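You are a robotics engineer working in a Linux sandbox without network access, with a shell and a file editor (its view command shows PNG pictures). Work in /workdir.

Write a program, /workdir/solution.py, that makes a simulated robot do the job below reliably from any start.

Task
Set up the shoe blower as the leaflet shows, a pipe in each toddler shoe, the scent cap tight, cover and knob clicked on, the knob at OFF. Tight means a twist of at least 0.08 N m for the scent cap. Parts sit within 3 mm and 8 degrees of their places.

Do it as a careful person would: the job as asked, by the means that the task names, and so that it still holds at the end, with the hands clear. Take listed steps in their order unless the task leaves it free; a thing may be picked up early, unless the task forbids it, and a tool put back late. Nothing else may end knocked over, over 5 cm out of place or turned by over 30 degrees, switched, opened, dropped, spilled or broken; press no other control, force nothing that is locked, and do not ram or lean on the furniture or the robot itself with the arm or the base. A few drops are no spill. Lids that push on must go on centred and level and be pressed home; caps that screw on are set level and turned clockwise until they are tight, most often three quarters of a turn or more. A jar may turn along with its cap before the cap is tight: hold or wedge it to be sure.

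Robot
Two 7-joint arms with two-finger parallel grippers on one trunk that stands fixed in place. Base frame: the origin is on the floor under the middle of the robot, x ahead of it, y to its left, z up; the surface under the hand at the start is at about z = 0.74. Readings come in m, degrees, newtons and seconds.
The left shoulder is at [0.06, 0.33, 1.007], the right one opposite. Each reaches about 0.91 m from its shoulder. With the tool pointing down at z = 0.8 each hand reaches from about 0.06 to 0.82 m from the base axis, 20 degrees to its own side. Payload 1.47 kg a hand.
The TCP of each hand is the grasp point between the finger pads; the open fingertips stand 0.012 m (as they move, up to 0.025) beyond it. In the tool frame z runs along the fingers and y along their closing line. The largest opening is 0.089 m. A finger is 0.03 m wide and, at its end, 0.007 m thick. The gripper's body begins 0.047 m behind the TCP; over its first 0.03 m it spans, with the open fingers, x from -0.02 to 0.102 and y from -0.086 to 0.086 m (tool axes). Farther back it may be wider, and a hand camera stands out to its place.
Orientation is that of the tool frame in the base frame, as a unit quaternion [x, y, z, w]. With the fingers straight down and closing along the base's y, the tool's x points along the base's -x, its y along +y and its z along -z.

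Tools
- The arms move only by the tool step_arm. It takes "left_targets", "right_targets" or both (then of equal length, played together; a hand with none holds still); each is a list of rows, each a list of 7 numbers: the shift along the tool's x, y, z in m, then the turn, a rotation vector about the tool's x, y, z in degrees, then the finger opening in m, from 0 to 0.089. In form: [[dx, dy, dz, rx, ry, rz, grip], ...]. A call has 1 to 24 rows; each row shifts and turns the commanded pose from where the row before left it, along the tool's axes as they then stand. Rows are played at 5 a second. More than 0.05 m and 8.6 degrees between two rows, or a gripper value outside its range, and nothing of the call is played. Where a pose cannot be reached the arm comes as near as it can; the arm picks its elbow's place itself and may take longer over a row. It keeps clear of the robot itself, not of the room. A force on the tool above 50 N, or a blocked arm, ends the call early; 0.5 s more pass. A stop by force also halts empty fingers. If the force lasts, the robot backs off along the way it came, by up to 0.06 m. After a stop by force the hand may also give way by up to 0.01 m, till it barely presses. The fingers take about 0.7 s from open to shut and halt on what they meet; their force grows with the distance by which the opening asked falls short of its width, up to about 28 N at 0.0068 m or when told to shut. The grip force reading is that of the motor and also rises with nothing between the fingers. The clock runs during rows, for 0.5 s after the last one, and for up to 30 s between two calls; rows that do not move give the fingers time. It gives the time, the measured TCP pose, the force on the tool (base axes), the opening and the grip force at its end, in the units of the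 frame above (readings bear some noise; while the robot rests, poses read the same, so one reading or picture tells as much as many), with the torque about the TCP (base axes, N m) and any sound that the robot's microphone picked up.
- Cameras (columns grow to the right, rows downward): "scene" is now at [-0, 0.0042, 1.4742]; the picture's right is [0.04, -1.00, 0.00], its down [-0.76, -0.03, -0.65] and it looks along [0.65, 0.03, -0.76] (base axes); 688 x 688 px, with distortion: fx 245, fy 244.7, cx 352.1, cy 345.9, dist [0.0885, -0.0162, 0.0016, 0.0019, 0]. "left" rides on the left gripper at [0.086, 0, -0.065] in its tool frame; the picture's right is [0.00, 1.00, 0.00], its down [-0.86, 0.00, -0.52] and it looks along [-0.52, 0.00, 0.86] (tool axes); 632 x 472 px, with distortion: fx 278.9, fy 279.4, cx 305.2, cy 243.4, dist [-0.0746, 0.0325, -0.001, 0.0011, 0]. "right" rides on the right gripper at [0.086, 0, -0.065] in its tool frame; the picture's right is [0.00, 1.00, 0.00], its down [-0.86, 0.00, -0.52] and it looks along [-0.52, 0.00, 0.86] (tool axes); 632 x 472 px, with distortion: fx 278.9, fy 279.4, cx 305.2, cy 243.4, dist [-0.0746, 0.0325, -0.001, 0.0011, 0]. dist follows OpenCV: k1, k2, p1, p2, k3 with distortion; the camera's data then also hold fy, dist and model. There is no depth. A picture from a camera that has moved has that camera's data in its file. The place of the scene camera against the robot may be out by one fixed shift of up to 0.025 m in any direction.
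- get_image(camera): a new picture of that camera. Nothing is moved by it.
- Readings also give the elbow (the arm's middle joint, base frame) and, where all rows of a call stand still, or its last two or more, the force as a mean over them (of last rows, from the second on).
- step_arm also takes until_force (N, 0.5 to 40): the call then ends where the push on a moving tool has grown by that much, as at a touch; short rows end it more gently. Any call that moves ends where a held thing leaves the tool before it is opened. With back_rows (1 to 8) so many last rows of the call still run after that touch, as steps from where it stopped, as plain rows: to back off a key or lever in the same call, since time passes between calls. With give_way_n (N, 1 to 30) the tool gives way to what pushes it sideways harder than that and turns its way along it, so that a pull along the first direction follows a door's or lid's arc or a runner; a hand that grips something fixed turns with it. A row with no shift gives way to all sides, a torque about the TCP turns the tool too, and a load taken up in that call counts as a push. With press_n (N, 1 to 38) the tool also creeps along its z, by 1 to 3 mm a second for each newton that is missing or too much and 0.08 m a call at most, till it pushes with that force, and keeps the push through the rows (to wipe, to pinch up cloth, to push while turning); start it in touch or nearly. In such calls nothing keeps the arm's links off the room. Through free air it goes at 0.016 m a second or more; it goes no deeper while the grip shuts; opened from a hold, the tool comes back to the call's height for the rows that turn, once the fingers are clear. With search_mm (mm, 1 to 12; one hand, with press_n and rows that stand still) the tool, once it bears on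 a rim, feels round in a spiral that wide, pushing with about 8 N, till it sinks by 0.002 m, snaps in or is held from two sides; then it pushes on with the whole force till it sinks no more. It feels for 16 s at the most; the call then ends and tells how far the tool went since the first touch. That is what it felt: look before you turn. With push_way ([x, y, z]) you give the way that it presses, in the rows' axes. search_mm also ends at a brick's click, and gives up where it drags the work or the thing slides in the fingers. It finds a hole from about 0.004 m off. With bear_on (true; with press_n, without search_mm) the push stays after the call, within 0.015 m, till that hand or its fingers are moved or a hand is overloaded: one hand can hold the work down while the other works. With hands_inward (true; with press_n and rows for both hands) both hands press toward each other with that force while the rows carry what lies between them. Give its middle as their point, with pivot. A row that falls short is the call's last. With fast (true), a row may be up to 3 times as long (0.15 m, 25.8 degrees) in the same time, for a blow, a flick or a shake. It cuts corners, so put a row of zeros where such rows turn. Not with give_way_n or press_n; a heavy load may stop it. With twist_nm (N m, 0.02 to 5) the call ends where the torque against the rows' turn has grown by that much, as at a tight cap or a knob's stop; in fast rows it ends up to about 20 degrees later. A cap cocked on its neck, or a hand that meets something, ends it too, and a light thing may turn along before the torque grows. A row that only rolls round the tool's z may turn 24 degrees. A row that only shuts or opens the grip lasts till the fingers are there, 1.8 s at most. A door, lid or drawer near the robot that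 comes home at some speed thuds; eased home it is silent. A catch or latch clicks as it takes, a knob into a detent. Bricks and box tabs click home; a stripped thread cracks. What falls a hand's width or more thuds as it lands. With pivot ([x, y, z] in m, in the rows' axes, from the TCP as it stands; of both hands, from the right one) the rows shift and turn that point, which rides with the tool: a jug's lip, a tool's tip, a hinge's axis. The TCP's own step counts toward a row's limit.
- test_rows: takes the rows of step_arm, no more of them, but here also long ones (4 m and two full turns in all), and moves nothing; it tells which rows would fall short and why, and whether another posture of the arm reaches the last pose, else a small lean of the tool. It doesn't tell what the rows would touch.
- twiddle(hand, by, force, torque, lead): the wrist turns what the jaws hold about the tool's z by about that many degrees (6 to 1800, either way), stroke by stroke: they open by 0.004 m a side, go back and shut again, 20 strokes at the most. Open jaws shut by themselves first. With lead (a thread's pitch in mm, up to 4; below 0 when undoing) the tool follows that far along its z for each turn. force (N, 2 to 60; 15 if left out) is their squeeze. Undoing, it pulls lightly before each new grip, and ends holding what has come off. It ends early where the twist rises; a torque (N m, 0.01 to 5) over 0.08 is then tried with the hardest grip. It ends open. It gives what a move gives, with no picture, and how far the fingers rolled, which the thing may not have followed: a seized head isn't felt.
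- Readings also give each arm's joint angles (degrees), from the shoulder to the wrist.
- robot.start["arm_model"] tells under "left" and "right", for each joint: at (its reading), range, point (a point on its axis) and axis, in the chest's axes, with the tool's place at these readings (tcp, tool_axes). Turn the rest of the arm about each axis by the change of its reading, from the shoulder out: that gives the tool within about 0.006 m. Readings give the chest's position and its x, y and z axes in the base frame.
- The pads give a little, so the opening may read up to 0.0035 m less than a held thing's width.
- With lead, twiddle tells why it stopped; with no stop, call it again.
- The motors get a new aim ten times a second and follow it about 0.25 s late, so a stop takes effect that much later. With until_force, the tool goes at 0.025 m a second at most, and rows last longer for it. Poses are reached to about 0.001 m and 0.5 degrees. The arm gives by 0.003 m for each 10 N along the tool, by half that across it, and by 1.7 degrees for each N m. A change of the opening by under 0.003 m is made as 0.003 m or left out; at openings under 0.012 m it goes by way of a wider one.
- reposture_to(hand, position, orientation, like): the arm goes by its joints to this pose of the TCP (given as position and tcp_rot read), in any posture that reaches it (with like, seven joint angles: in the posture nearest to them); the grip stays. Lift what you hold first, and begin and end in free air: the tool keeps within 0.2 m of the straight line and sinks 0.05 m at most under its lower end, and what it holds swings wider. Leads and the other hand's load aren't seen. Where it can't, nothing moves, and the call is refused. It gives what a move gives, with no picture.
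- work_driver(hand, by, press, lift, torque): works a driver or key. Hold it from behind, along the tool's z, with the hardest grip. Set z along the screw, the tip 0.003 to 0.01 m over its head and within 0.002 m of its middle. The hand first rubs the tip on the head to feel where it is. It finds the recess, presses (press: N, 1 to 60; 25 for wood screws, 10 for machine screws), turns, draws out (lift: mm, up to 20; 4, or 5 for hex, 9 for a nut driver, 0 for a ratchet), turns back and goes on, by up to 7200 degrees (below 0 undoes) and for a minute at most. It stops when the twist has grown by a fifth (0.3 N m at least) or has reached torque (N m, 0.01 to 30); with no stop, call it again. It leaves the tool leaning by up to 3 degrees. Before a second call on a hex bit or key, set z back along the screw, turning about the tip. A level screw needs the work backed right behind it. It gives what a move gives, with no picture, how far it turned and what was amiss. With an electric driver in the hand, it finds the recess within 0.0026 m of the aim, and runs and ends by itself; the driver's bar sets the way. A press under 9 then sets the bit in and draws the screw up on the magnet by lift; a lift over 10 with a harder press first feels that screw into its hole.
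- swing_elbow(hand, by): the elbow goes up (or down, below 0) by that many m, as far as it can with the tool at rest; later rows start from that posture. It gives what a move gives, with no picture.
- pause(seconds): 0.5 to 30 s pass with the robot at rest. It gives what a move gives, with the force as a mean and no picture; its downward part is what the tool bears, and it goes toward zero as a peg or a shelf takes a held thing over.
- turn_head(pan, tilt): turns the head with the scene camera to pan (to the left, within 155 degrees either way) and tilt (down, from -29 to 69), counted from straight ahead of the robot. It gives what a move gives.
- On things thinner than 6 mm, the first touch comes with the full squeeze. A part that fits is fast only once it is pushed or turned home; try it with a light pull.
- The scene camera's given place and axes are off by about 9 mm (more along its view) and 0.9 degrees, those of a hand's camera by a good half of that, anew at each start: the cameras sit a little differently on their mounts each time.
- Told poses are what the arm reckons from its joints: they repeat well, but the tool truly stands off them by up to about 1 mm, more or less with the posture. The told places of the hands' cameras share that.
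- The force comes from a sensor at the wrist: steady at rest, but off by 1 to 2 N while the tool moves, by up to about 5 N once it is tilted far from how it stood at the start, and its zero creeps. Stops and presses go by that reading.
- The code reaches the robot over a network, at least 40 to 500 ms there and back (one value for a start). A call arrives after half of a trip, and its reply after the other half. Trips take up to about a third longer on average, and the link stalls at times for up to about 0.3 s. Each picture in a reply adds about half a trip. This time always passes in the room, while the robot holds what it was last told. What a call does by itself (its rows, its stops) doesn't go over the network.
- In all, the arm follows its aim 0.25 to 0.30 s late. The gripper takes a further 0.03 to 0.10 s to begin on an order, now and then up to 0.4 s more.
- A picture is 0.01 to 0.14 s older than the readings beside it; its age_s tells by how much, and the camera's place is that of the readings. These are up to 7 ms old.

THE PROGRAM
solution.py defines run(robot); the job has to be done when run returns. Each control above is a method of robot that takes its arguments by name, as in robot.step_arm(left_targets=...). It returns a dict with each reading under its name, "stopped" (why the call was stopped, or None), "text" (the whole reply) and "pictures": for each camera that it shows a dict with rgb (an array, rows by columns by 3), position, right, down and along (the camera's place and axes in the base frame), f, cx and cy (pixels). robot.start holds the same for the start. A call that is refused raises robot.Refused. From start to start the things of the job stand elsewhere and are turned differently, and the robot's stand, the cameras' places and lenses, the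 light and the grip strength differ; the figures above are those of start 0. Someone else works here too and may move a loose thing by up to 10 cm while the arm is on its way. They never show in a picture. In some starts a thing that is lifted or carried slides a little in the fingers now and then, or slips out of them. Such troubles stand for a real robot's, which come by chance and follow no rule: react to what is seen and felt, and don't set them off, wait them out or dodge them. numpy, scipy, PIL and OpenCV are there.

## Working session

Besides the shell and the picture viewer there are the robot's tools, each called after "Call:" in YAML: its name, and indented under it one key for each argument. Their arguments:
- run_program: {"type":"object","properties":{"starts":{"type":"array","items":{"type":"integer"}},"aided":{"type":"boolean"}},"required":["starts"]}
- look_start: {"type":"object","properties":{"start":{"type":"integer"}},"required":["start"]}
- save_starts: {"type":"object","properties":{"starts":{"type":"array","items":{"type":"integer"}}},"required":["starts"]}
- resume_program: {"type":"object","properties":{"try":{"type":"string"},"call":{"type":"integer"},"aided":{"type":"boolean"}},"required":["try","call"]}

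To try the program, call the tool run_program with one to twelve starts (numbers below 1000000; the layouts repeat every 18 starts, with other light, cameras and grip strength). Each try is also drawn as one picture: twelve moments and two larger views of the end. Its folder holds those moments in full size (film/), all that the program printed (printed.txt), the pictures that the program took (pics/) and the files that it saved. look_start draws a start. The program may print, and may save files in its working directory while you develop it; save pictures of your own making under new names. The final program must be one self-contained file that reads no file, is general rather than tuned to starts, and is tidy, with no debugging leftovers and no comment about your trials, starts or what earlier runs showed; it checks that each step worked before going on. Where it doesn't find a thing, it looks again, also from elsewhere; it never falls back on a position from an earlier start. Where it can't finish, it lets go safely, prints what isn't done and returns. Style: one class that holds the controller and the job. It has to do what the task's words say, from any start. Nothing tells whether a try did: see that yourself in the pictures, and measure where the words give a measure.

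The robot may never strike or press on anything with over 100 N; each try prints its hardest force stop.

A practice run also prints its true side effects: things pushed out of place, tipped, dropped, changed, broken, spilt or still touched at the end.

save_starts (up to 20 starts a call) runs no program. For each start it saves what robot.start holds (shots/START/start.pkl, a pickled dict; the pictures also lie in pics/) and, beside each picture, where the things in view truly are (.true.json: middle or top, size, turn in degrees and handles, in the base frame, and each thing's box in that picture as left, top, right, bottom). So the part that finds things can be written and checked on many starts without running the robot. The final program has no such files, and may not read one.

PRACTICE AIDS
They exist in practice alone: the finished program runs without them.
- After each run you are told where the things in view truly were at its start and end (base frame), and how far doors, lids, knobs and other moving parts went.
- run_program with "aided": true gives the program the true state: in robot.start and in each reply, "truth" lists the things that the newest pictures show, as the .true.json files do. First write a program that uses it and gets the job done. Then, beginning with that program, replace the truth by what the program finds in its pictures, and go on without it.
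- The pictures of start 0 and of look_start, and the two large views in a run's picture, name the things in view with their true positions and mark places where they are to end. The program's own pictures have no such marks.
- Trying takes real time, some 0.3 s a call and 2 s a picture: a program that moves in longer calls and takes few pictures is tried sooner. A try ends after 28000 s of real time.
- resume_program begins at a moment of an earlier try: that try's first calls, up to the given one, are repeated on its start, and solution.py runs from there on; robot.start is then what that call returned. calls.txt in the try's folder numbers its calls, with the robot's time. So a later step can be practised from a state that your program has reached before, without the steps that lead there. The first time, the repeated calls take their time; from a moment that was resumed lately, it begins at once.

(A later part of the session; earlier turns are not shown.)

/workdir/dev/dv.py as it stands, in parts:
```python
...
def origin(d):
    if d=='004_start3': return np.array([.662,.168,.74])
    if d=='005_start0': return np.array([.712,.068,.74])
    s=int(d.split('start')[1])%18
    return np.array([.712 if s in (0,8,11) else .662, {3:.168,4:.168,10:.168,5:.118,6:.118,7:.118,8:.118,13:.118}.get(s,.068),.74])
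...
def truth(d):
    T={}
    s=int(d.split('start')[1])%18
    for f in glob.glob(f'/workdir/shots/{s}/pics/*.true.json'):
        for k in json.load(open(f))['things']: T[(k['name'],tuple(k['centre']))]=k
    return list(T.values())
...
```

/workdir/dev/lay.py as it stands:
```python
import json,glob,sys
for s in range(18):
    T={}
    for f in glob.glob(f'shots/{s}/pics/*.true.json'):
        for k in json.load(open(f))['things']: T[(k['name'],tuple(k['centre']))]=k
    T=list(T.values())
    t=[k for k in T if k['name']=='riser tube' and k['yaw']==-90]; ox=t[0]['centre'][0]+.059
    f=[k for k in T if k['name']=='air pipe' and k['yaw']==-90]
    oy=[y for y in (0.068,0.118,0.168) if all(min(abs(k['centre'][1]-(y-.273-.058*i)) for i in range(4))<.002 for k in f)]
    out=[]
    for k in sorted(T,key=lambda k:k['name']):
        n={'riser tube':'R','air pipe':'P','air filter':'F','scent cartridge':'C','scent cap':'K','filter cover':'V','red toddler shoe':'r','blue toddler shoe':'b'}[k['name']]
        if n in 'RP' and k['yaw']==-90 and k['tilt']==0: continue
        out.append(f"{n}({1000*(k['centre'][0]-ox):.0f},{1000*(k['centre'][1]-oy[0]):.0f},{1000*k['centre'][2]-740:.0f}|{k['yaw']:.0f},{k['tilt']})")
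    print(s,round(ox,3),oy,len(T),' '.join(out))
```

```bash
cd /workdir/dev; cat p2_mesh.py p3_vision.py p4_things.py
```

```text
# ---------------------------------------------------------------- shapes (given in mm, kept in m)

PAINTS = ("any", "cream", "black", "grey", "orange", "lime", "green", "red", "blue", "pink", "sky", "mat", "tray", "card")
ANY, CREAM, BLACK, GREY, ORANGE, LIME, GREEN, RED, BLUE, PINK, SKY, MAT, TRAY, CARD = range(len(PAINTS))


def spread_along(starts, ends, spacing):
    """Evenly spaced points on many segments, with the segment that each belongs to."""
    counts = np.ceil(np.linalg.norm(ends - starts, axis=1) / spacing - 1e-6).astype(int)
    owner = np.repeat(np.arange(len(counts)), counts)
    share = (np.arange(len(owner)) - np.repeat(np.cumsum(counts) - counts, counts) + 0.5) / counts[owner]
    return starts[owner] + share[:, None] * (ends - starts)[owner], owner


def loft(rings, paints, spacing=3 * MM):
    """A surface through closed rings: triangles, samples of its edges and samples of its skin."""
    rings = np.asarray(rings, float) * MM
    ahead = np.roll(rings, -1, 1)
    a, b, c, d = rings[:-1], ahead[:-1], ahead[1:], rings[1:]
    normals = unit(np.cross(c - a, d - b) * 1e6)
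    paints = np.asarray(paints)
    paints = np.broadcast_to(paints[:, None] if paints.ndim == 1 else paints, a.shape[:2])
    padded, painted = np.concatenate([normals[:1], normals, normals[-1:]]), np.pad(paints, ((1, 1), (0, 0)))
    border = np.zeros(rings.shape[:2], bool)
    border[[0, -1]] = True

    def both(around, lengthwise):
        return np.concatenate([x.reshape((-1,) + x.shape[2:]) for x in (around, lengthwise)])

    starts, ends = both(rings, d), both(ahead, a)
    sides = np.stack([both(padded[1:], normals), both(padded[:-1], np.roll(normals, 1, 1))], 1)
    coats = np.stack([both(painted[1:], paints), both(painted[:-1], np.roll(paints, 1, 1))], 1)
    sharp = (np.sum(sides[:, 0] * sides[:, 1], 1) < 0.75) | (coats[:, 0] != coats[:, 1]) | both(border, np.zeros(paints.shape, bool))
    points, edge = spread_along(starts, ends, spacing)
    length = np.linalg.norm(ends - starts, axis=1)[edge] / np.bincount(edge)[edge]

    triangles = np.concatenate([np.stack(t, 2).reshape(-1, 3, 3) for t in ((a, b, c), (a, c, d))])
    area = np.linalg.norm(np.cross(triangles[:, 1] - triangles[:, 0], triangles[:, 2] - triangles[:, 0]), axis=1) / 2
    count = int(np.ceil(area.sum() / spacing ** 2))
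    face = np.searchsorted(np.cumsum(area), (np.arange(count) + 0.5) / count * area.sum())
    u, v = np.sqrt((np.arange(count) * 0.7548777 + 0.5) % 1), (np.arange(count) * 0.5698403 + 0.5) % 1
    skin = np.einsum("kn,nkj->nj", [1 - u, u * (1 - v), u * v], triangles[face])
    quad = face % paints.size
    return Record(triangles=triangles[area > 1e-10], points=points, tangents=unit(ends - starts)[edge], sides=sides[edge],
                  coats=coats[edge], sharp=sharp[edge], length=length,
                  skin=skin, normals=normals.reshape(-1, 3)[quad], paints=paints.ravel()[quad])


def joined(*meshes):
    return Record(**{key: np.concatenate([vars(mesh)[key] for mesh in meshes]) for key in vars(meshes[0])})


def circle(radius, z=0.0, at=(0.0, 0.0), corners=28):
    angle = np.arange(corners) * 2 * np.pi / corners
    return np.column_stack([at[0] + radius * np.cos(angle), at[1] + radius * np.sin(angle), np.full(corners, z)])


def oblong(half_x, half_y, z, at=(0.0, 0.0)):
    return [[at[0] + i * half_x, at[1] + j * half_y, z] for i, j in ((1, -1), (1, 1), (-1, 1), (-1, -1))]


def lathe(profile, paints, at=(0.0, 0.0)):
    return loft([circle(radius, z, at) for radius, z in profile], paints)


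def casing(profile, paints, at=(0.0, 0.0), spacing=3 * MM):
    return loft([oblong(half_x, half_y, z, at) for half_x, half_y, z in profile], paints, spacing)


def block(low, high, paint=ANY, spacing=3 * MM):
    (x, y, _), at = np.abs(np.subtract(high, low)) / 2, np.add(high, low) / 2
    return casing([(0, 0, low[2]), (x, y, low[2]), (x, y, high[2]), (0, 0, high[2])], paint, at, spacing)


def stroke(corners, z, width, paint):
    """A printed closed line."""
    corners = np.asarray(corners, float)
    normal = unit(np.roll(corners, -1, 0) - corners) @ [[0, -1], [1, 0]]
    before = np.roll(normal, 1, 0)
    mitre = (normal + before) / (1 + np.sum(normal * before, 1))[:, None] * width / 2
    return loft([np.column_stack([corners + side * mitre, np.full(len(corners), z)]) for side in (1, -1)], paint)


# ---------------------------------------------------------------- pictures

def make_view(picture):
    """An undistorted picture with the told place of its camera."""
    lens = np.array([[picture["f"], 0, picture["cx"]], [0, picture.get("fy", picture["f"]), picture["cy"]], [0, 0, 1.0]])
    height, width = picture["rgb"].shape[:2]
    u, v = cv2.initUndistortRectifyMap(lens, np.array(picture.get("dist", np.zeros(5)), float), None, lens,
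                                       (width, height), cv2.CV_32FC1)
    rgb = cv2.remap(np.asarray(picture["rgb"], np.float32), u, v, cv2.INTER_CUBIC, borderMode=cv2.BORDER_REPLICATE)
    axes = Rotation.from_matrix(np.column_stack([picture["right"], picture["down"], picture["along"]])).as_matrix()
    told = pose_of(picture["position"], axes)
    valid = (u > 2) & (u < width - 3) & (v > 2) & (v < height - 3)
    valid[:3] = valid[-3:] = valid[:, :3] = valid[:, -3:] = False
    return Record(rgb=cv2.GaussianBlur(np.clip(rgb, 0, 255), (0, 0), 0.7), valid=valid, told=told, pose=told,
                  focal=lens[[0, 1], [0, 1]], centre=lens[:2, 2])


def project(view, points):
    local = (points - view.pose[:3, 3]) @ view.pose[:3, :3]
    return local[..., :2] / np.maximum(local[..., 2:], 1e-3) * view.focal + view.centre, local[..., 2]


def lookup(image, pixels):
    """Nearest values of an image; pixels outside it take the border's."""
    column = np.clip(np.rint(pixels[..., 0]), 0, image.shape[1] - 1).astype(np.intp)
    return image[np.clip(np.rint(pixels[..., 1]), 0, image.shape[0] - 1).astype(np.intp), column]


def hidden(view, points, triangles, margin=0.8 * MM):
    """Which points lie behind any of the triangles."""
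    pixels, depth = project(view, points)
    corners, far = project(view, triangles)
    low, high = corners.min(1), corners.max(1)
    edge1, edge2 = corners[:, 1] - corners[:, 0], corners[:, 2] - corners[:, 0]
    area = edge1[:, 0] * edge2[:, 1] - edge1[:, 1] * edge2[:, 0]
    near = np.flatnonzero((far.min(1) > 5 * MM) & (area < -1e-6) & (high > pixels.min(0, initial=1e9)).all(1)
                          & (low < pixels.max(0, initial=-1e9)).all(1))
    u, v = pixels[:, :1], pixels[:, 1:]
    i, j = np.nonzero((u >= low[near, 0]) & (u <= high[near, 0]) & (v >= low[near, 1]) & (v <= high[near, 1]))
    j = near[j]
    offset = pixels[i] - corners[j, 0]
    s = (offset[:, 0] * edge2[j, 1] - offset[:, 1] * edge2[j, 0]) / area[j]
    t = (offset[:, 1] * edge1[j, 0] - offset[:, 0] * edge1[j, 1]) / area[j]
    nearness = (1 - s - t) / far[j, 0] + s / far[j, 1] + t / far[j, 2]
    covered = (s >= 0) & (t >= 0) & (s + t <= 1) & (nearness * (depth[i] - margin) > 1)
    return np.bincount(i[covered], minlength=len(points)) > 0


def outline(view, mesh, pose, screens=()):
    """The visible edge samples of a mesh: pixels, directions across them and the paints on both sides."""
    eye = apply(inverse(pose), view.pose[None, :3, 3])
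    facing = np.einsum("nsj,nj->ns", mesh.sides, eye - mesh.points) > 0
    index = np.flatnonzero((facing[:, 0] != facing[:, 1]) | (facing[:, 0] & mesh.sharp))
    points = apply(pose, mesh.points[index])
    pixels, depth = project(view, points)
    keep = lookup(view.valid, pixels) & (depth > 0.03)
    keep[keep] = ~hidden(view, points[keep], np.concatenate([apply(pose, mesh.triangles), *screens]))
    index, points, pixels = index[keep], points[keep], pixels[keep]
    along = (project(view, points + 1e-4 * mesh.tangents[index] @ pose[:3, :3].T)[0] - pixels) / 1e-4
    return Record(local=mesh.points[index], points=points, pixels=pixels, across=unit(along) @ [[0, -1], [1, 0]],
                  coats=np.where(facing[index], mesh.coats[index], ANY),
                  weight=np.minimum(np.linalg.norm(along, axis=1) * mesh.length[index], 6.0))


def colour_steps(view, line, reach):
    """The strongest steps in colour across each edge sample: their offsets in pixels and their credit."""
    offsets = np.arange(-reach - 3, reach + 3.1)
    grid = line.pixels[:, None] + offsets[:, None] * line.across[:, None]
    sideways = (line.across @ [[0, -1], [1, 0]])[:, None]
    strip = sum(cv2.remap(view.rgb, (grid + k * sideways).astype(np.float32), None, cv2.INTER_LINEAR,
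                          borderMode=cv2.BORDER_REPLICATE) for k in (-1.3, 0, 1.3)) / 3
    slope = np.linalg.norm(strip[:, 2:] - strip[:, :-2], axis=2) / 2
    before, middle, after = slope[:, 1:-3], slope[:, 2:-2], slope[:, 3:-1]
    place = offsets[3:-3] + np.clip((before - after) / np.minimum(before + after - 2 * middle, -1e-6) / 2, -0.5, 0.5)
    credit = (middle >= before) * (middle > after) * middle ** 2 / (middle ** 2 + 3.5 ** 2)
    if hasattr(view, "likeness"):
        likeness = paint_likeness(strip / view.white)
        rows = np.arange(len(strip))
        credit *= ((0.15 + 0.85 * likeness[rows, 5:-1, line.coats[:, 0]]) * (0.15 + 0.85 * likeness[rows, 1:-5, line.coats[:, 1]]))
    best = np.argsort(-credit, axis=1)[:, :4]
    return np.take_along_axis(place, best, 1), np.take_along_axis(credit, best, 1)


def pull(places, credit, moved, blur):
    """Where the steps near each sample draw it to, and how firmly."""
    share = credit * np.exp(-0.5 * ((places - moved[:, None]) / blur) ** 2)
    total = share.sum(1)
    return (share * places).sum(1) / (total + 1e-9), total / (total + 0.25)


def motion_across(view, line, pivot):
    """Pixels that the samples move across their edges for a shift and a turn about the pivot."""
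    local = (line.points - view.pose[:3, 3]) @ view.pose[:3, :3]
    lateral = line.across * view.focal / local[:, 2:]
    push = np.column_stack([lateral, -np.sum(lateral * local[:, :2], 1) / local[:, 2]]) @ view.pose[:3, :3].T
    return np.column_stack([push, np.cross(line.points - pivot, push)])


def fit(mesh, pose, sights, slack, blurs=(4.0, 2.0, 1.0)):
    """Moves a mesh until its edges lie on the pictures' edges.

    sights are (view, screens) pairs; slack is the doubt in the first pose, along and about its own axes.
    """
    first, middle = pose, mesh.skin.mean(0, keepdims=True)
    stiffness = np.diag(1 / np.square(slack))
    for blur in blurs:
        pivot = apply(pose, middle)[0]
        axes = np.kron(np.eye(2), pose[:3, :3])
        lines = [(view, outline(view, mesh, pose, screens)) for view, screens in sights]
        lines = [(view, line) for view, line in lines if len(line.weight)]
        if not lines:
            break
        motion = np.concatenate([motion_across(view, line, pivot) for view, line in lines]) @ axes
        weight = np.concatenate([line.weight for _, line in lines]) / (6 * blur ** 2)
        places, credit = map(np.concatenate, zip(*[colour_steps(view, line, int(2.5 * blur) + 1) for view, line in lines]))
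        drift = np.r_[(pivot - apply(first, middle)[0]) @ pose[:3, :3], Rotation.from_matrix(first[:3, :3].T @ pose[:3, :3]).as_rotvec()]
        change = np.zeros(6)
        for narrowing in (1.0, 1.0, 0.8, 0.8, 0.6, 0.6):
            aim, firm = pull(places, credit, motion @ change, blur * narrowing)
            weighted = motion.T * (weight * firm)
            change = np.linalg.solve(weighted @ motion + stiffness, weighted @ aim - stiffness @ drift)
        pose = pose @ shift(middle[0]) @ twist(change) @ shift(-middle[0])
    return pose


# ---------------------------------------------------------------- the blower and its parts

SPIGOTS = (150, 55, -55, -150)
NECK, SHAFT, SLOT = (62, -20), (62, -140), (62, 125)
DECK = 45


def blower_mesh():
    rounding = [(55.2 + 4.7 * np.cos(a), 205.1 + 4.7 * np.cos(a), 40.3 + 4.7 * np.sin(a)) for a in np.radians([0, 30, 60, 90])]
    body = casing([(59.9, 209.8, 6), *rounding, (0, 0, DECK)], CREAM, (31.4, 0), 6 * MM)
    spigots = [lathe([(10.85, DECK), (10.85, 62.4), (9.5, 64.7), (0, 64.7)], BLACK, (0, y)) for y in SPIGOTS]
    neck = lathe([(16.45, DECK), (16.45, 70.7), (12.45, 70.7), (12.45, DECK)], BLACK, NECK)
    slot = casing([(10.8, 43.7, DECK), (10.8, 43.7, 72), (7.6, 40.5, 72), (7.6, 40.5, DECK)], BLACK, SLOT)
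    side = [(-41.4, 0), (-45.1, 16.8), (-65.3, 26), (-105.9, 26), (-154, 33.6), (-190.9, 27.3), (-204.8, 0)]
    sole = np.array(side + [(x, -y) for x, y in side[-2:0:-1]])
    outlines = [stroke(sole + (0, y), 6.4, 4.1, PINK if y > 0 else SKY) for y in SPIGOTS]
    return joined(body, neck, slot, *spigots, *outlines)


def reach_of(opening):
    """How far the finger tips stand beyond the tool's centre."""
    return np.sqrt(0.055 ** 2 - (opening / 2 - 0.0085) ** 2) - 0.0297


def tips_mesh(opening):
    """The finger tips as the hand's camera sees them against the room."""
    half, end = opening / 2 / MM, reach_of(opening) / MM
    mesh = joined(*[loft([oblong(x, y, end - back, (0, side * (half + out)))
                          for x, y, out, back in ((10.4, 7, 4.9, 36), (14.55, 3.85, 3.7, 1.6), (0, 0, 3.7, 1.6))], BLACK)
                    for side in (1, -1)])
    mesh.sharp[:] = False
    return mesh


def pipe_mesh(p=(10,20,86,-42,10.8,-25,-21,14,-40,10,-71.5,5.5)):
    """A U of tube: the plug stands below the origin, the nozzle toward -x."""
    r,R,L,z0,r0,z1,z2,rf,z3,r3,z4,r4=p
    bend = np.arange(0, 91, 15)
    plug = [(np.eye(4), radius, z) for radius, z in ((0, z0), (r0, z0), (r0, z1), (rf, z1), (rf, z2), (r, z2))]
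    arcs = [(shift(x, 0, -R) @ spin(1, -angle - first) @ shift(R, 0, 0), r, 0) for x, first in ((-R, 0), (R-L, 90)) for angle in bend]
    nozzle = [(shift(-L, 0, 0) @ spin(1, 180), radius, -z) for radius, z in ((r, z3), (r3, z3-.5), (r4, z4), (0, z4))]
    rings = [apply(frame, circle(radius, z, corners=20)) for frame, radius, z in plug + arcs + nozzle]
    return loft(rings, [GREY] * (len(rings) - 4) + [ORANGE] * 3)


def shoe_mesh(paint, p):
    p=np.reshape(p,(-1,9,3))
    return loft([np.r_[side, side[-2:0:-1] * (1, -1, 1)] for side in p], [ANY,CREAM,paint,paint,ANY,ANY,ANY][:len(p)-1])
```

```bash
cd /workdir/dev; cat dv.py; echo ------; cat f6.py; echo -----; cat x.py; echo ----; cat e4.py; python3 lay.py
```

```text
import pickle, glob, os, time, sys
exec(''.join(open('/workdir/dev/'+f).read() for f in ['p0_head.py','p1_kin.py','p2_mesh.py','p3_vision.py','p4_things.py']))
np.set_printoptions(precision=2, suppress=True, linewidth=170)
from PIL import Image, ImageDraw
def views(d,h,cal=True):
    fs=sorted(glob.glob(f'/workdir/runs/{d}/{h}[0-9]*.pkl')); out=[]
    c=np.load(f'/workdir/runs/{d}/cal_{h}.npy') if cal else np.zeros(6+6*len(fs))
    for k,f in enumerate(fs):
        p=pickle.load(open(f,'rb')); v=make_view(p); v.pose=v.told@twist(c[:6]+c[6+6*k:12+6*k]); v.name=f[-7:-4]; v.mount=c[:6]
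        v.hand='left' if h=='L' else 'right'; v.opening=p[v.hand+'_gripper_width']; v.tool=v.told@inverse(CAMERA); out.append(v)
    return out
CAMERA=pose_of([0.086,0,-0.0645],np.array([[0,-0.8563,-0.5165],[1,0,0],[0,-0.5165,0.8563]]))
def overlay(v,items,zoom=None,size=380,pad=12,gain=1.0,screens=()):
    lines=[outline(v,m,T,screens) for m,T in items]; px=np.concatenate([l.pixels for l in lines])
    if len(px)==0: return Image.new('RGB',(size,size))
    lo=px.min(0)-pad; hi=px.max(0)+pad; c=(lo+hi)/2; z=zoom or size/max(hi-lo); o=c-size/2/z
    im=cv2.warpAffine(v.rgb,np.array([[z,0,-o[0]*z],[0,z,-o[1]*z]]),(size,size),flags=cv2.INTER_CUBIC)
    im=(255*(np.clip(im,0,255)/255)**(1/gain)).astype(np.uint8)
    for p in (px-o)*z: cv2.circle(im,(int(round(p[0]*16)),int(round(p[1]*16))),12,(255,0,255),-1,cv2.LINE_AA,4)
    im=Image.fromarray(im[::-1,::-1]); ImageDraw.Draw(im).text((2,2),getattr(v,'name',''),fill=(255,255,0)); return im
def row(ims,out='/workdir/v/a.png',cols=4):
    rows=[ims[i:i+cols] for i in range(0,len(ims),cols)]
    W=Image.new('RGB',(max(sum(i.width for i in r) for r in rows),sum(max(i.height for i in r) for r in rows))); y=0
    for r in rows:
        x=0
        for i in r: W.paste(i,(x,y)); x+=i.width
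        y+=max(i.height for i in r)
    W.save(out)
def shapefit(build,p0,items,free=None,blurs=(3,2,1.2,1,1),sd=3.0):
    """build(p)->mesh in world (pose included in p). items: list of (view,screens). Gauss-Newton on nearest samples."""
    p=np.array(p0,float); free=list(range(len(p))) if free is None else free
    for blur in blurs:
        m,T=build(p); L=[(v,outline(v,m,T,s)) for v,s in items]; L=[(v,l) for v,l in L if len(l.weight)]
        tree=cKDTree(m.points); J=[]
        idx=[tree.query(l.local)[1] for v,l in L]
        for k in free:
            for e in (1e-3,-1e-3,1e-5,-1e-5):
                q=p.copy(); q[k]+=e; m2,T2=build(q)
                if len(m2.points)==len(m.points): break
            J.append(np.concatenate([np.sum((project(v,apply(T2,m2.points[i]))[0]-l.pixels)*l.across,1)/e for (v,l),i in zip(L,idx)]))
        J=np.array(J).T; w=np.concatenate([l.weight for v,l in L])/(6*blur**2)
        pl,cr=map(np.concatenate,zip(*[colour_steps(v,l,int(2.5*blur)+1) for v,l in L]))
        ch=np.zeros(len(free)); S=np.eye(len(free))/sd**2
        for n in (1,1,.8,.8,.6,.6):
            aim,firm=pull(pl,cr,J@ch,blur*n); W=J.T*(w*firm); ch=np.linalg.solve(W@J+S,W@aim-S@(p-p0)[free])
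        p[free]+=ch
    print('  firm %.2f rms %.2f'%(np.average(firm,weights=w),np.sqrt(np.average((aim-J@ch)**2,weights=w*firm))),p)
    return p
def fingers(w,grow=0.0):
    h=w*500; e=25.3-55+np.sqrt(55**2-(h-8.5)**2); out=[]
    for s in (1,-1):
        for x,y0,y1,z0,z1 in ((15,0,6.5,0,42),(10,6.5,13,12,42),(15,-2,20,36,56),(15,0,52,48,75)):
            out.append(block((-x-grow,s*(h+y0-grow),e-z1-grow),(x+grow,s*(h+y1+grow),e-z0+grow),BLACK))
    return joined(*out)
def scr(v): return [apply(v.tool,fingers(v.opening,1.5).triangles)]
def ray(d,name,u,v,rot=True):
    p=pickle.load(open(f'/workdir/runs/{d}/{name}.pkl','rb')); h=name[0]
    V=[w for w in views(d,h,os.path.exists(f'/workdir/runs/{d}/cal_{h}.npy')) if w.name==name][0]
    if rot: u,v=p['rgb'].shape[1]-1-u,p['rgb'].shape[0]-1-v
    K=np.array([[p['f'],0,p['cx']],[0,p['fy'],p['cy']],[0,0,1]]); n=cv2.undistortPoints(np.array([[[u,v]]],float),K,np.array(p['dist']))[0,0]
    return V.pose[:3,3],unit(V.pose[:3,:3]@np.r_[n,1])
def tri(*rays):
    A=sum(np.eye(3)-np.outer(d,d) for o,d in rays); b=sum((np.eye(3)-np.outer(d,d))@o for o,d in rays); p=np.linalg.solve(A,b)
    return p,[round(1000*np.linalg.norm(np.cross(p-o,d)),1) for o,d in rays]
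def on(r,z,axis=2): return r[0]+r[1]*(z-r[0][axis])/r[1][axis]
def origin(d):
    if d=='004_start3': return np.array([.662,.168,.74])
    if d=='005_start0': return np.array([.712,.068,.74])
    s=int(d.split('start')[1])%18
    return np.array([.712 if s in (0,8,11) else .662, {3:.168,4:.168,10:.168,5:.118,6:.118,7:.118,8:.118,13:.118}.get(s,.068),.74])
SETS=[os.path.basename(p) for p in sorted(glob.glob('/workdir/runs/00[67]_*'))]
def bundle(V,mesh,pose,mount,blurs,each=(0.0007,0.002),slack=(0.001,0.001,0.0003,1e-4,1e-4,1e-3),extra=None):
    """mount(6) + blower(6) + per view(6)"""
    n=len(V); x=np.zeros(12+6*n); x[:6]=mount; S=np.diag(1/np.r_[[.012]*3,[.012]*3,slack,np.tile(np.repeat(each,3),n)]**2)
    for blur in blurs:
        P=pose@twist(x[6:12]); J=[];W=[];PL=[];CR=[]
        for k,v in enumerate(V):
            v.pose=v.told@twist(x[:6]+x[12+6*k:18+6*k]); l=outline(v,mesh,P,scr(v))
            if not len(l.weight): continue
            j=np.zeros((len(l.weight),len(x))); j[:,:6]=j[:,12+6*k:18+6*k]=-motion_across(v,l,v.pose[:3,3])@np.kron(np.eye(2),v.pose[:3,:3]); j[:,6:12]=motion_across(v,l,P[:3,3])
            a,b=colour_steps(v,l,int(2.5*blur)+1); J.append(j);W.append(l.weight/(6*blur**2));PL.append(a);CR.append(b)
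        J,W,PL,CR=map(np.concatenate,(J,W,PL,CR)); ch=np.zeros(len(x))
        for nr in (1,1,.8,.8,.6,.6):
            aim,firm=pull(PL,CR,J@ch,blur*nr); A=J.T*(W*firm); ch=np.linalg.solve(A@J+S,A@aim-S@x)
        x+=ch
    for k,v in enumerate(V): v.pose=v.told@twist(x[:6]+x[12+6*k:18+6*k]); v.mount=x[:6]
    return x,np.average(firm,weights=W),np.sqrt(np.average((aim-J@ch)**2,weights=W*firm))
import json
def truth(d):
    T={}
    s=int(d.split('start')[1])%18
    for f in glob.glob(f'/workdir/shots/{s}/pics/*.true.json'):
        for k in json.load(open(f))['things']: T[(k['name'],tuple(k['centre']))]=k
    return list(T.values())
def crop(v,centre,half,size=380,gain=1.0,marks=None):
    (c,),(z,)=project(v,np.array([centre])); z=size/2/(half*v.focal[0]/z); o=c-size/2/z
    im=cv2.warpAffine(v.rgb,np.array([[z,0,-o[0]*z],[0,z,-o[1]*z]]),(size,size),flags=cv2.INTER_CUBIC)
    im=(255*(np.clip(im,0,255)/255)**(1/gain)).astype(np.uint8)
    if marks is not None:
        for p in (marks-o)*z: cv2.circle(im,(int(round(p[0]*16)),int(round(p[1]*16))),14,(255,0,255),-1,cv2.LINE_AA,4)
    im=Image.fromarray(im[::-1,::-1]); ImageDraw.Draw(im).text((2,2),getattr(v,'name',''),fill=(255,255,0)); return im
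def seen(v,c,m=40):
    (p,),(z,)=project(v,np.array([c])); return z>.05 and m<p[0]<632-m and m<p[1]<472-m and not hidden(v,np.array([c]),scr(v)[0])[0]

def allviews():
    return [(d,[v for h in 'LR' for v in views(d,h) if not (d=='004_start3' and (v.name=='L19' or v.name[0]=='R' and int(v.name[1:])>9))]) for d in ['004_start3','005_start0']+SETS]
def rel(v,T):
    w=Record(**vars(v)); w.pose=inverse(T)@v.pose; w.tool=inverse(T)@v.tool; return w
def sights(A,name,T0,far=.36,ok=lambda k:k['tilt']==0):
    out=[]
    for d,V in A:
        for k in truth(d):
            if name in k['name'] and ok(k):
                T=shift(k['centre'])@spin(2,k['yaw'])@T0
                for v in V:
                    if seen(v,k['centre']) and np.linalg.norm(v.pose[:3,3]-k['centre'])<far: w=rel(v,T); w.d=d; w.k=k; out.append((w,scr(w)))
    out.sort(key=lambda a:np.linalg.norm(a[0].pose[:3,3])); return out
------
exec(open('/workdir/dev/dv.py').read())
M=blower_mesh()
for d in SETS:
  for h in 'LR':
    V=views(d,h,False); x,f,r=bundle(V,M,shift(origin(d)),np.zeros(6),(9,6,4,2.5,1.5,1,1),each=(.0003,.001))
    np.save(f'/workdir/runs/{d}/cal_{h}.npy',np.r_[x[:6],x[12:]])
A=allviews(); I4=np.eye(4); ims=[]
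def go(name,build,p0,T0=I4,n=60,show=(0,3),**kw):
    S=sights(A,name,T0,**kw)[:n]; print(name,len(S),end=''); p=shapefit(lambda p:(build(p),I4),p0,S,blurs=(2.5,1.5,1,1))
    for i in show: ims.append(overlay(S[i][0],[(build(p),I4)],screens=S[i][1],gain=1.5,size=310))
go('air pipe',pipe_mesh,(10,20,86,-42,10.8,-25,-21,14,-40,10,-71.5,5.5),spin(2,90)@shift(.041,0,.031),ok=lambda k:k['tilt']==0 and k['yaw']==-90,show=(0,5,11,17,23,30))
go('riser',lambda p:lathe([(0,p[2]),(p[0],p[2]),(p[0],p[3]),(p[1],p[3]),(p[1],p[2])],CREAM),(15,11.3,-25,25))
go('cartridge',lambda p:lathe([(0,p[2]),(p[0],p[2]),(p[0],p[3]-p[1]),(p[0]-p[1],p[3]),(0,p[3])],LIME),(12,.5,-21,21))
go('scent cap',lambda p:lathe([(0,p[2]),(p[0],p[2]),(p[0],p[3]-p[1]),(p[0]-p[1],p[3]),(0,p[3])],GREEN),(20,1,-15,15))
go('air filter',lambda p:block((-p[0],-p[1],-22.5),(p[0],p[1],p[2]),BLUE),(40,7,22.5))
go('cover',lambda p:block((-p[0],-p[1],p[3]),(p[0],p[1],p[2]),BLACK),(47,14,14.5,-14.5))
row(ims,cols=6)
-----
import os, sys, pickle, time
np.set_printoptions(precision=4, suppress=True, linewidth=170)
CAM = np.array([0.086, 0, -0.0645]); ALONG = np.array([-0.5165, 0, 0.8563])
class X:
    def __init__(s, robot):
        s.r = robot; s.last = robot.start; s.n = 0
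        s.grip = {h: min(0.089, s.last[h + '_gripper_width'] + 0.0001) for h in HANDS}
    def pose(s, h):
        return pose_of(s.last[h + '_position'], Rotation.from_quat(s.last[h + '_tcp_rot']).as_matrix())
    def rep(s, h, T, what):
        d = (s.pose(h)[:3, 3] - T[:3, 3]) * 1000
        extra = {k: v for k, v in s.last.items() if not (k.startswith(('left_', 'right_', 'chest', 'head')) or k in ('text', 'pictures', 'truth', 'time_s') or 'allow a turn' in k or 'so far' in k) and v}
        print(what, h, 't%.1f' % s.last['time_s'], T[:3, 3].round(4), 'err', d.round(1), round(gap(s.pose(h), T)[1], 1), 'F', s.last[h + '_wrist_force'], 'w', s.last[h + '_gripper_width'], 'j', np.round(s.last[h + '_joint angles']).astype(int), extra or '')
    def rows(s, h, T, step=0.045, turn=8.0):
        T0 = s.pose(h); d, a = gap(T0, T); n = max(1, int(np.ceil(max(d / step, a / turn)))); out = []
        for i in range(n):
            D = inverse(blend(T0, T, i / n)) @ blend(T0, T, (i + 1) / n)
            out.append([*map(float, D[:3, 3]), *map(float, Rotation.from_matrix(D[:3, :3]).as_rotvec(degrees=True)), float(s.grip[h])])
        return out
    def go(s, h, T, g=None, step=0.045, turn=8.0, **kw):
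        if g is not None: s.grip[h] = g
        rows = s.rows(h, T, step, turn)
        while rows:
            s.last = s.r.step_arm(**{h + '_targets': rows[:24]}, **kw); rows = rows[24:]
            if s.last['stopped']: break
        s.rep(h, T, 'go'); return s.last
    def still(s, h, n=1, g=None, **kw):
        if g is not None: s.grip[h] = g
        T = s.pose(h)
        s.last = s.r.step_arm(**{h + '_targets': [[0, 0, 0, 0, 0, 0, s.grip[h]]] * n}, **kw); s.rep(h, T, 'still'); return s.last
    def jump(s, h, T):
        q, c = postures(h, T, 2.0); i = np.argmin(c)
        if not np.isfinite(c[i]): print('UNREACHABLE', h, T[:3, 3]); return False
        t = time.time()
        try: s.last = s.r.reposture_to(hand=h, position=[float(v) for v in T[:3, 3]], orientation=[float(v) for v in Rotation.from_matrix(T[:3, :3]).as_quat()], like=[float(v) for v in q[i]])
        except s.r.Refused as e: print('REFUSED', e, q[i].round()); return False
        s.rep(h, T, 'jump %.1fs %s' % (time.time() - t, q[i].round().astype(int))); return True
    def shot(s, cam, name=None):
        s.last = s.r.pause(seconds=0.5)
        r = s.r.get_image(camera=cam)
        pic = dict(r['pictures'][cam]); pic['truth'] = r.get('truth')
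        for k in ('left_position', 'left_tcp_rot', 'right_position', 'right_tcp_rot', 'left_gripper_width', 'right_gripper_width'): pic[k] = s.last[k]
        if name is None: name = f'{cam[0].upper()}{s.n:02d}'; s.n += 1
        pickle.dump(pic, open(f'{name}.pkl', 'wb')); cv2.imwrite(f'{name}.png', pic['rgb'][:, :, ::-1]); print('  shot', name)
        return pic
    def look(s, h, target, dist, yaw=0, elev=59):
        T = hand_at([0, 0, 0], yaw, 59 - elev); T[:3, 3] = np.array(target) - T[:3, :3] @ (dist * ALONG + CAM)
        if s.jump(h, T): return s.shot(h)
    def t(s, name, near=None):
        T = [k for k in s.truth if name in k['name']]
        if near is not None: T.sort(key=lambda k: np.linalg.norm(np.array(k['centre'][:2]) - near[:2]))
        return T[0]
    def up(s, h, dz, **kw):
        return s.go(h, shift(0, 0, dz) @ s.pose(h), **kw)
    def pick(s, h, T, w, rise=0.07, g=0.0):
        s.still(h, 1, g=w)
        s.jump(h, shift(0, 0, rise + 0.03) @ T); s.go(h, shift(0, 0, 0.02) @ T); s.go(h, T, until_force=10)
        s.still(h, 1, g=g); s.still(h, 2); s.up(h, rise)
    def probe(s, h, T, n, dz=0.001, limit=25):
        """from commanded pose T step down, logging"""
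        d = T[:3, :3].T @ np.array([0, 0, -dz])
        for i in range(n):
            s.last = s.r.step_arm(**{h + '_targets': [[*map(float, d), 0, 0, 0, s.grip[h]]]}); s.brief(h)
            if np.linalg.norm(s.last[h + '_wrist_force']) > limit: break
    def brief(s, h):
        extra = {k: v for k, v in s.last.items() if not (k.startswith(('left_', 'right_', 'chest', 'head')) or k in ('text', 'pictures', 'truth', 'time_s') or 'allow a turn' in k or 'so far' in k) and v}
        print('   ', s.last[h + '_position'], 'F', s.last[h + '_wrist_force'], 'M', s.last[h + '_torque'], 'w', s.last[h + '_gripper_width'], extra or '')
    def press(s, h, n, rows=3, **kw):
        way = s.pose(h)[:3, :3].T @ -UP
        s.last = s.r.step_arm(**{h + '_targets': [[0, 0, 0, 0, 0, 0, s.grip[h]]] * rows}, press_n=n, push_way=[float(v) for v in way], **kw); print('press', n, kw, s.last['time_s']); s.brief(h)
    def tell(s, cam, *names):
        p = s.shot(cam)
        for k in p['truth'] or []:
            if any(n in k['name'] for n in names): print('   T', k['name'], k['centre'], k['yaw'], k['tilt'], k.get('foot_top_z'))
def tip(w): return (25.3 - 55 + np.sqrt(55 ** 2 - (w * 500 - 8.5) ** 2)) * MM
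def hold_at(point, heading, pitch, w):
    """tool pose such that the middle of the finger tips' end is at point"""
    return hand_at(point, heading, pitch) @ shift(0, 0, -tip(w))
----
def cam_at(x, y, h, heading, pitch=0):
    T = hand_at([0, 0, 0], heading, pitch); T[:3, 3] = np.array([x, y, 0.74 + h]) - T[:3, :3] @ CAM; return T
def run(robot):
    sys.stdout = open('log.txt', 'w', buffering=1)
    x = X(robot)
    t = [k for k in robot.start['truth'] if k['name'] == 'riser tube' and k['yaw'] == -90]
    ox = t[0]['centre'][0] + 0.059
    f = [k for k in robot.start['truth'] if k['name'] == 'air pipe' and k['yaw'] == -90]
    oy = [y for y in (0.068, 0.118, 0.168) if all(min(abs(k['centre'][1] - (y - 0.273 - 0.058 * i)) for i in range(4)) < 0.002 for k in f)][0]
    print('origin', ox, oy)
    x.jump('left', hand_at([0.42, 0.36, 1.02], 35))
    for a in [(-0.33, -0.34, 0.32, -20), (-0.12, -0.17, 0.28, -85), (-0.06, -0.56, 0.29, 80), (-0.21, -0.16, 0.25, 55, 12)]:
        if x.jump('right', cam_at(ox + a[0], oy + a[1], *a[2:])): x.shot('right')
    x.jump('right', hand_at([0.42, -0.36, 1.02], 45))
    for a in [(-0.21, 0.02, 0.25, 0, 12), (-0.31, 0.22, 0.32, 35), (-0.06, 0.17, 0.29, 85), (-0.10, 0.44, 0.32, -65)]:
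        if x.jump('left', cam_at(ox + a[0], oy + a[1], *a[2:])): x.shot('left')
    x.jump('left', hand_at([0.40, 0.42, 1.02], -45))
    x.shot('scene')Traceback (most recent call last):
  File "/workdir/dev/lay.py", line 7, in <module>
    t=[k for k in T if k['name']=='riser tube' and k['yaw']==-90]; ox=t[0]['centre'][0]+.059
                                                                      ~^^^
IndexError: list index out of range
```

View /workdir/start0/pics/000_scene.png

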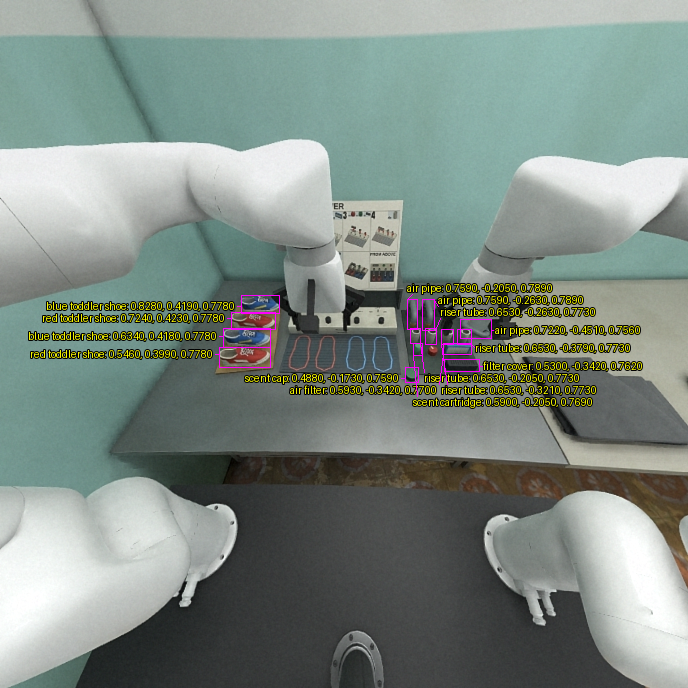

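```bash
cd /workdir; cat dev/lay.py; cat dev/mont.py; cat > dev/lay2.py <<'E'
exec(open('/workdir/dev/dv.py').read())
for s in range(18):
    d=f'x_start{s}'; o=origin(d); T=truth(d); print('---',s,o)
    for k in sorted(T,key=lambda k:k['name']):
        c=(np.array(k['centre'])-o)*1000
        n=k['name'].replace('toddler ','').replace('scent ','').replace('air ','').replace(' tube','').replace('filter cover','cover')
        nominal = (n=='pipe' and k['yaw']==-90 and k['tilt']==0) or (n=='riser' and k['yaw']==-90 and k['tilt']==0)
        if not nominal: print(' %s(%d,%d,%d y%d t%d)'%(n,*c,k['yaw'],k['tilt']),end='')
    print()
E
python3 dev/lay2.py; ls runs runs/006_start*/ | head -60
```

```text
import json,glob,sys
for s in range(18):
    T={}
    for f in glob.glob(f'shots/{s}/pics/*.true.json'):
        for k in json.load(open(f))['things']: T[(k['name'],tuple(k['centre']))]=k
    T=list(T.values())
    t=[k for k in T if k['name']=='riser tube' and k['yaw']==-90]; ox=t[0]['centre'][0]+.059
    f=[k for k in T if k['name']=='air pipe' and k['yaw']==-90]
    oy=[y for y in (0.068,0.118,0.168) if all(min(abs(k['centre'][1]-(y-.273-.058*i)) for i in range(4))<.002 for k in f)]
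    out=[]
    for k in sorted(T,key=lambda k:k['name']):
        n={'riser tube':'R','air pipe':'P','air filter':'F','scent cartridge':'C','scent cap':'K','filter cover':'V','red toddler shoe':'r','blue toddler shoe':'b'}[k['name']]
        if n in 'RP' and k['yaw']==-90 and k['tilt']==0: continue
        out.append(f"{n}({1000*(k['centre'][0]-ox):.0f},{1000*(k['centre'][1]-oy[0]):.0f},{1000*k['centre'][2]-740:.0f}|{k['yaw']:.0f},{k['tilt']})")
    print(s,round(ox,3),oy,len(T),' '.join(out))
import sys
from PIL import Image, ImageDraw
def mont(files, out='/workdir/v/a.png', cols=3, rot=True, scale=1.0):
    ims=[Image.open(f).convert('RGB') for f in files]
    ims=[(im.rotate(180) if rot else im) for im in ims]
    ims=[im.resize((int(im.width*scale),int(im.height*scale)),Image.LANCZOS) for im in ims]
    w=max(i.width for i in ims); h=max(i.height for i in ims)
    W=Image.new('RGB',(w*min(cols,len(ims)),h*((len(ims)+cols-1)//cols)))
    for i,im in enumerate(ims):
        ImageDraw.Draw(im).text((3,3),files[i].split('/')[-1],fill=(255,255,0))
        W.paste(im,((i%cols)*w,(i//cols)*h))
    W.save(out)
if __name__=='__main__':
    a=sys.argv[1:]; kw={}
    while '=' in a[0]:
        k,v=a.pop(0).split('='); kw[k]=v if k=='out' else eval(v)
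    mont(a,**kw)
--- 0 [0.71 0.07 0.74]
 filter(-119,-410,30 y-90 t0) pipe(10,-519,16 y90 t88) blue shoe(-77,350,38 y-85 t0) blue shoe(115,351,38 y-79 t0) cover(-181,-410,22 y-90 t0) red shoe(-165,331,38 y-78 t0) red shoe(12,355,38 y-84 t0) cap(-223,-241,19 y-176 t13) cartridge(-122,-273,29 y-90 t0)
--- 1 [0.66 0.07 0.74]
 filter(-119,-410,30 y-90 t0) blue shoe(-68,344,38 y-94 t0) blue shoe(153,399,38 y59 t0) cover(-226,-409,20 y58 t9) red shoe(-199,335,38 y27 t0) red shoe(34,401,38 y89 t0) riser(-64,-402,33 y-160 t0) riser(-80,-451,33 y172 t0) cap(-218,-299,22 y-153 t23) cartridge(-155,-393,29 y-98 t0)
--- 2 [0.66 0.07 0.74]
 filter(-119,-410,30 y-90 t0) pipe(4,-532,13 y-85 t91) blue shoe(-77,341,38 y-93 t0) blue shoe(134,347,38 y88 t0) cover(-344,-427,14 y34 t0) red shoe(-217,339,38 y2 t6) red shoe(2,350,38 y89 t0) riser(-81,-252,33 y-171 t0) cap(-202,-338,23 y180 t0) cartridge(-140,-244,29 y-122 t0)
--- 3 [0.66 0.17 0.74]
 filter(-119,-410,30 y-90 t0) blue shoe(-67,357,38 y-87 t0) blue shoe(160,418,37 y-55 t11) cover(-239,-400,14 y92 t90) red shoe(-205,345,38 y-36 t7) red shoe(24,359,38 y-86 t0) cap(-224,-309,20 y125 t17) cartridge(-141,-223,16 y5 t80)
--- 4 [0.66 0.17 0.74]
 filter(-119,-410,30 y-90 t0) blue shoe(-69,341,38 y-94 t0) blue shoe(112,428,38 y98 t0) cover(-263,-395,14 y3 t0) red shoe(-159,335,38 y-87 t0) red shoe(21,332,38 y-93 t0) cap(-179,-289,23 y162 t0) cartridge(-122,-273,29 y-90 t0)
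--- 5 [0.66 0.12 0.74]
 filter(-119,-410,30 y-90 t0) blue shoe(-99,340,38 y-87 t0) blue shoe(79,359,38 y-79 t0) cover(-377,-346,14 y-150 t0) red shoe(-188,323,38 y-80 t0) red shoe(-25,426,38 y100 t0) cap(-223,-320,20 y-51 t17) cartridge(-122,-273,29 y-90 t0)
--- 6 [0.66 0.12 0.74]
 filter(-151,-424,30 y97 t0) blue shoe(-93,350,38 y-89 t0) blue shoe(100,419,38 y95 t0) cover(-267,-394,14 y84 t0) red shoe(-217,353,38 y122 t0) red shoe(-3,348,38 y-88 t0) cap(-182,-308,23 y90 t0) cartridge(-105,-277,29 y-152 t0)
--- 7 [0.66 0.12 0.74]
 filter(-119,-410,30 y-90 t0) pipe(106,-252,31 y94 t13) pipe(99,-445,31 y107 t15) blue shoe(-77,342,38 y-93 t0) blue shoe(128,304,38 y-129 t0) cover(-182,-410,22 y-90 t0) red shoe(-198,310,38 y-85 t0) red shoe(10,377,38 y-93 t0) riser(-69,-273,33 y127 t0) riser(-78,-436,33 y-166 t0) cap(-221,-314,21 y-58 t20) cartridge(-152,-222,15 y-128 t78)
--- 8 [0.71 0.12 0.74]
 filter(-119,-410,30 y-90 t0) blue shoe(-67,333,38 y-91 t0) blue shoe(140,385,38 y46 t0) cover(-181,-410,22 y-90 t0) red shoe(-157,322,38 y-84 t0) red shoe(22,327,38 y-90 t0) cap(-180,-255,23 y156 t0) cartridge(-122,-273,29 y-90 t0)
--- 9 [0.66 0.07 0.74]
 filter(-119,-410,30 y-90 t0) blue shoe(-77,341,38 y-93 t0) blue shoe(138,421,38 y89 t0) cover(-224,-429,21 y-43 t8) red shoe(-167,334,38 y-86 t0) red shoe(34,437,38 y-81 t6) cap(-222,-310,21 y-89 t19) cartridge(-139,-221,16 y178 t78)
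--- 10 [0.66 0.17 0.74]
 filter(-119,-410,30 y-90 t0) blue shoe(-77,341,38 y-93 t0) blue shoe(143,416,38 y-158 t0) cover(-195,-429,22 y52 t0) red shoe(-167,333,38 y-86 t0) red shoe(13,333,38 y-92 t0) cap(-182,-308,23 y90 t0) cartridge(-105,-223,15 y-22 t78)
--- 11 [0.71 0.07 0.74]
 filter(-119,-410,30 y-90 t0) pipe(92,-462,27 y130 t22) blue shoe(-70,363,38 y-91 t0) blue shoe(108,368,38 y-83 t0) cover(-181,-410,22 y-90 t0) red shoe(-192,318,38 y134 t0) red shoe(19,358,38 y-90 t0) riser(-58,-398,33 y107 t0) cap(-228,-289,19 y122 t14) cartridge(-142,-246,29 y18 t0)
--- 12 [0.66 0.07 0.74]
 filter(-144,-441,30 y-90 t0) pipe(46,-273,49 y-89 t0) pipe(105,-311,29 y-73 t37) blue shoe(-72,349,38 y-91 t0) blue shoe(158,386,37 y169 t6) cover(-182,-410,22 y-90 t0) red shoe(-199,352,38 y-144 t0) red shoe(11,430,38 y95 t0) riser(-65,-254,33 y-167 t0) riser(-92,-391,33 y-158 t0) cap(-205,-282,23 y-143 t0) cartridge(-122,-273,29 y-90 t0)
--- 13 [0.66 0.12 0.74]
 filter(-119,-410,30 y-90 t0) pipe(79,-234,30 y-59 t29) pipe(6,-472,17 y68 t84) blue shoe(-86,362,38 y-94 t0) blue shoe(138,366,38 y8 t0) cover(-302,-401,14 y-19 t0) red shoe(-215,337,38 y-106 t0) red shoe(3,352,38 y-93 t0) cap(-211,-298,23 y64 t0) cartridge(-145,-274,29 y-167 t0)
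--- 14 [0.66 0.07 0.74]
 filter(-119,-410,30 y-90 t0) pipe(113,-473,13 y77 t91) blue shoe(-77,341,38 y-93 t0) blue shoe(136,354,38 y-3 t0) cover(-310,-418,14 y-140 t0) red shoe(-204,346,38 y10 t0) red shoe(13,334,38 y-92 t0) cap(-207,-272,23 y82 t0) cartridge(-148,-221,16 y128 t78)
--- 15 [0.66 0.07 0.74]
 filter(-99,-430,30 y-90 t0) pipe(84,-521,14 y37 t95) blue shoe(-77,341,38 y-93 t0) blue shoe(137,407,38 y-145 t0) cover(-222,-389,21 y115 t11) red shoe(-167,334,38 y-86 t0) red shoe(13,334,38 y-92 t0) riser(-153,-452,33 y76 t0) cap(-179,-290,23 y-156 t0) cartridge(-122,-273,29 y-90 t0)
--- 16 [0.66 0.07 0.74]
 filter(-119,-410,30 y-90 t0) blue shoe(-70,351,38 y-92 t0) blue shoe(136,349,38 y77 t0) cover(-182,-410,22 y-90 t0) red shoe(-160,340,38 y-85 t0) red shoe(20,344,38 y-91 t0) riser(-67,-394,33 y-30 t0) cap(-189,-279,23 y-73 t0) cartridge(-123,-254,29 y-67 t0)
--- 17 [0.66 0.07 0.74]
 filter(-119,-410,30 y-90 t0) blue shoe(-80,352,38 y-95 t0) blue shoe(150,404,38 y132 t8) cover(-389,-370,14 y-102 t0) red shoe(-212,333,38 y-114 t0) red shoe(10,339,38 y-94 t0) cap(-220,-319,21 y82 t20) cartridge(-148,-252,29 y40 t0)
runs:
002_start1
003_start0
004_start3
005_start0
006_start1
006_start11
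006_start2
006_start7
007_start18
007_start21
007_start23
007_start26
007_start27
007_start30
007_start31
007_start32
007_start33
007_start35
008_start16
009_start16
010_start16
011_start16
011_start4
011_start7

runs/006_start1/:
L04.pkl
L04.png
L05.pkl
L05.png
L06.pkl
L06.png
L07.pkl
L07.png
R00.pkl
R00.png
R01.pkl
R01.png
R02.pkl
R02.png
R03.pkl
R03.png
S08.pkl
S08.png
cal_L.npy
cal_R.npy
calls.txt
film
film.png
log.txt
pics
printed.txt
solution.py

runs/006_start11/:
L04.pkl
L04.png
L05.pkl
L05.png
```

```bash
cd /workdir; python3 dev/mont.py cols=3 runs/006_start7/R0[0-3].png runs/006_start7/L0[4-7].png
```

```text
(no output)
```

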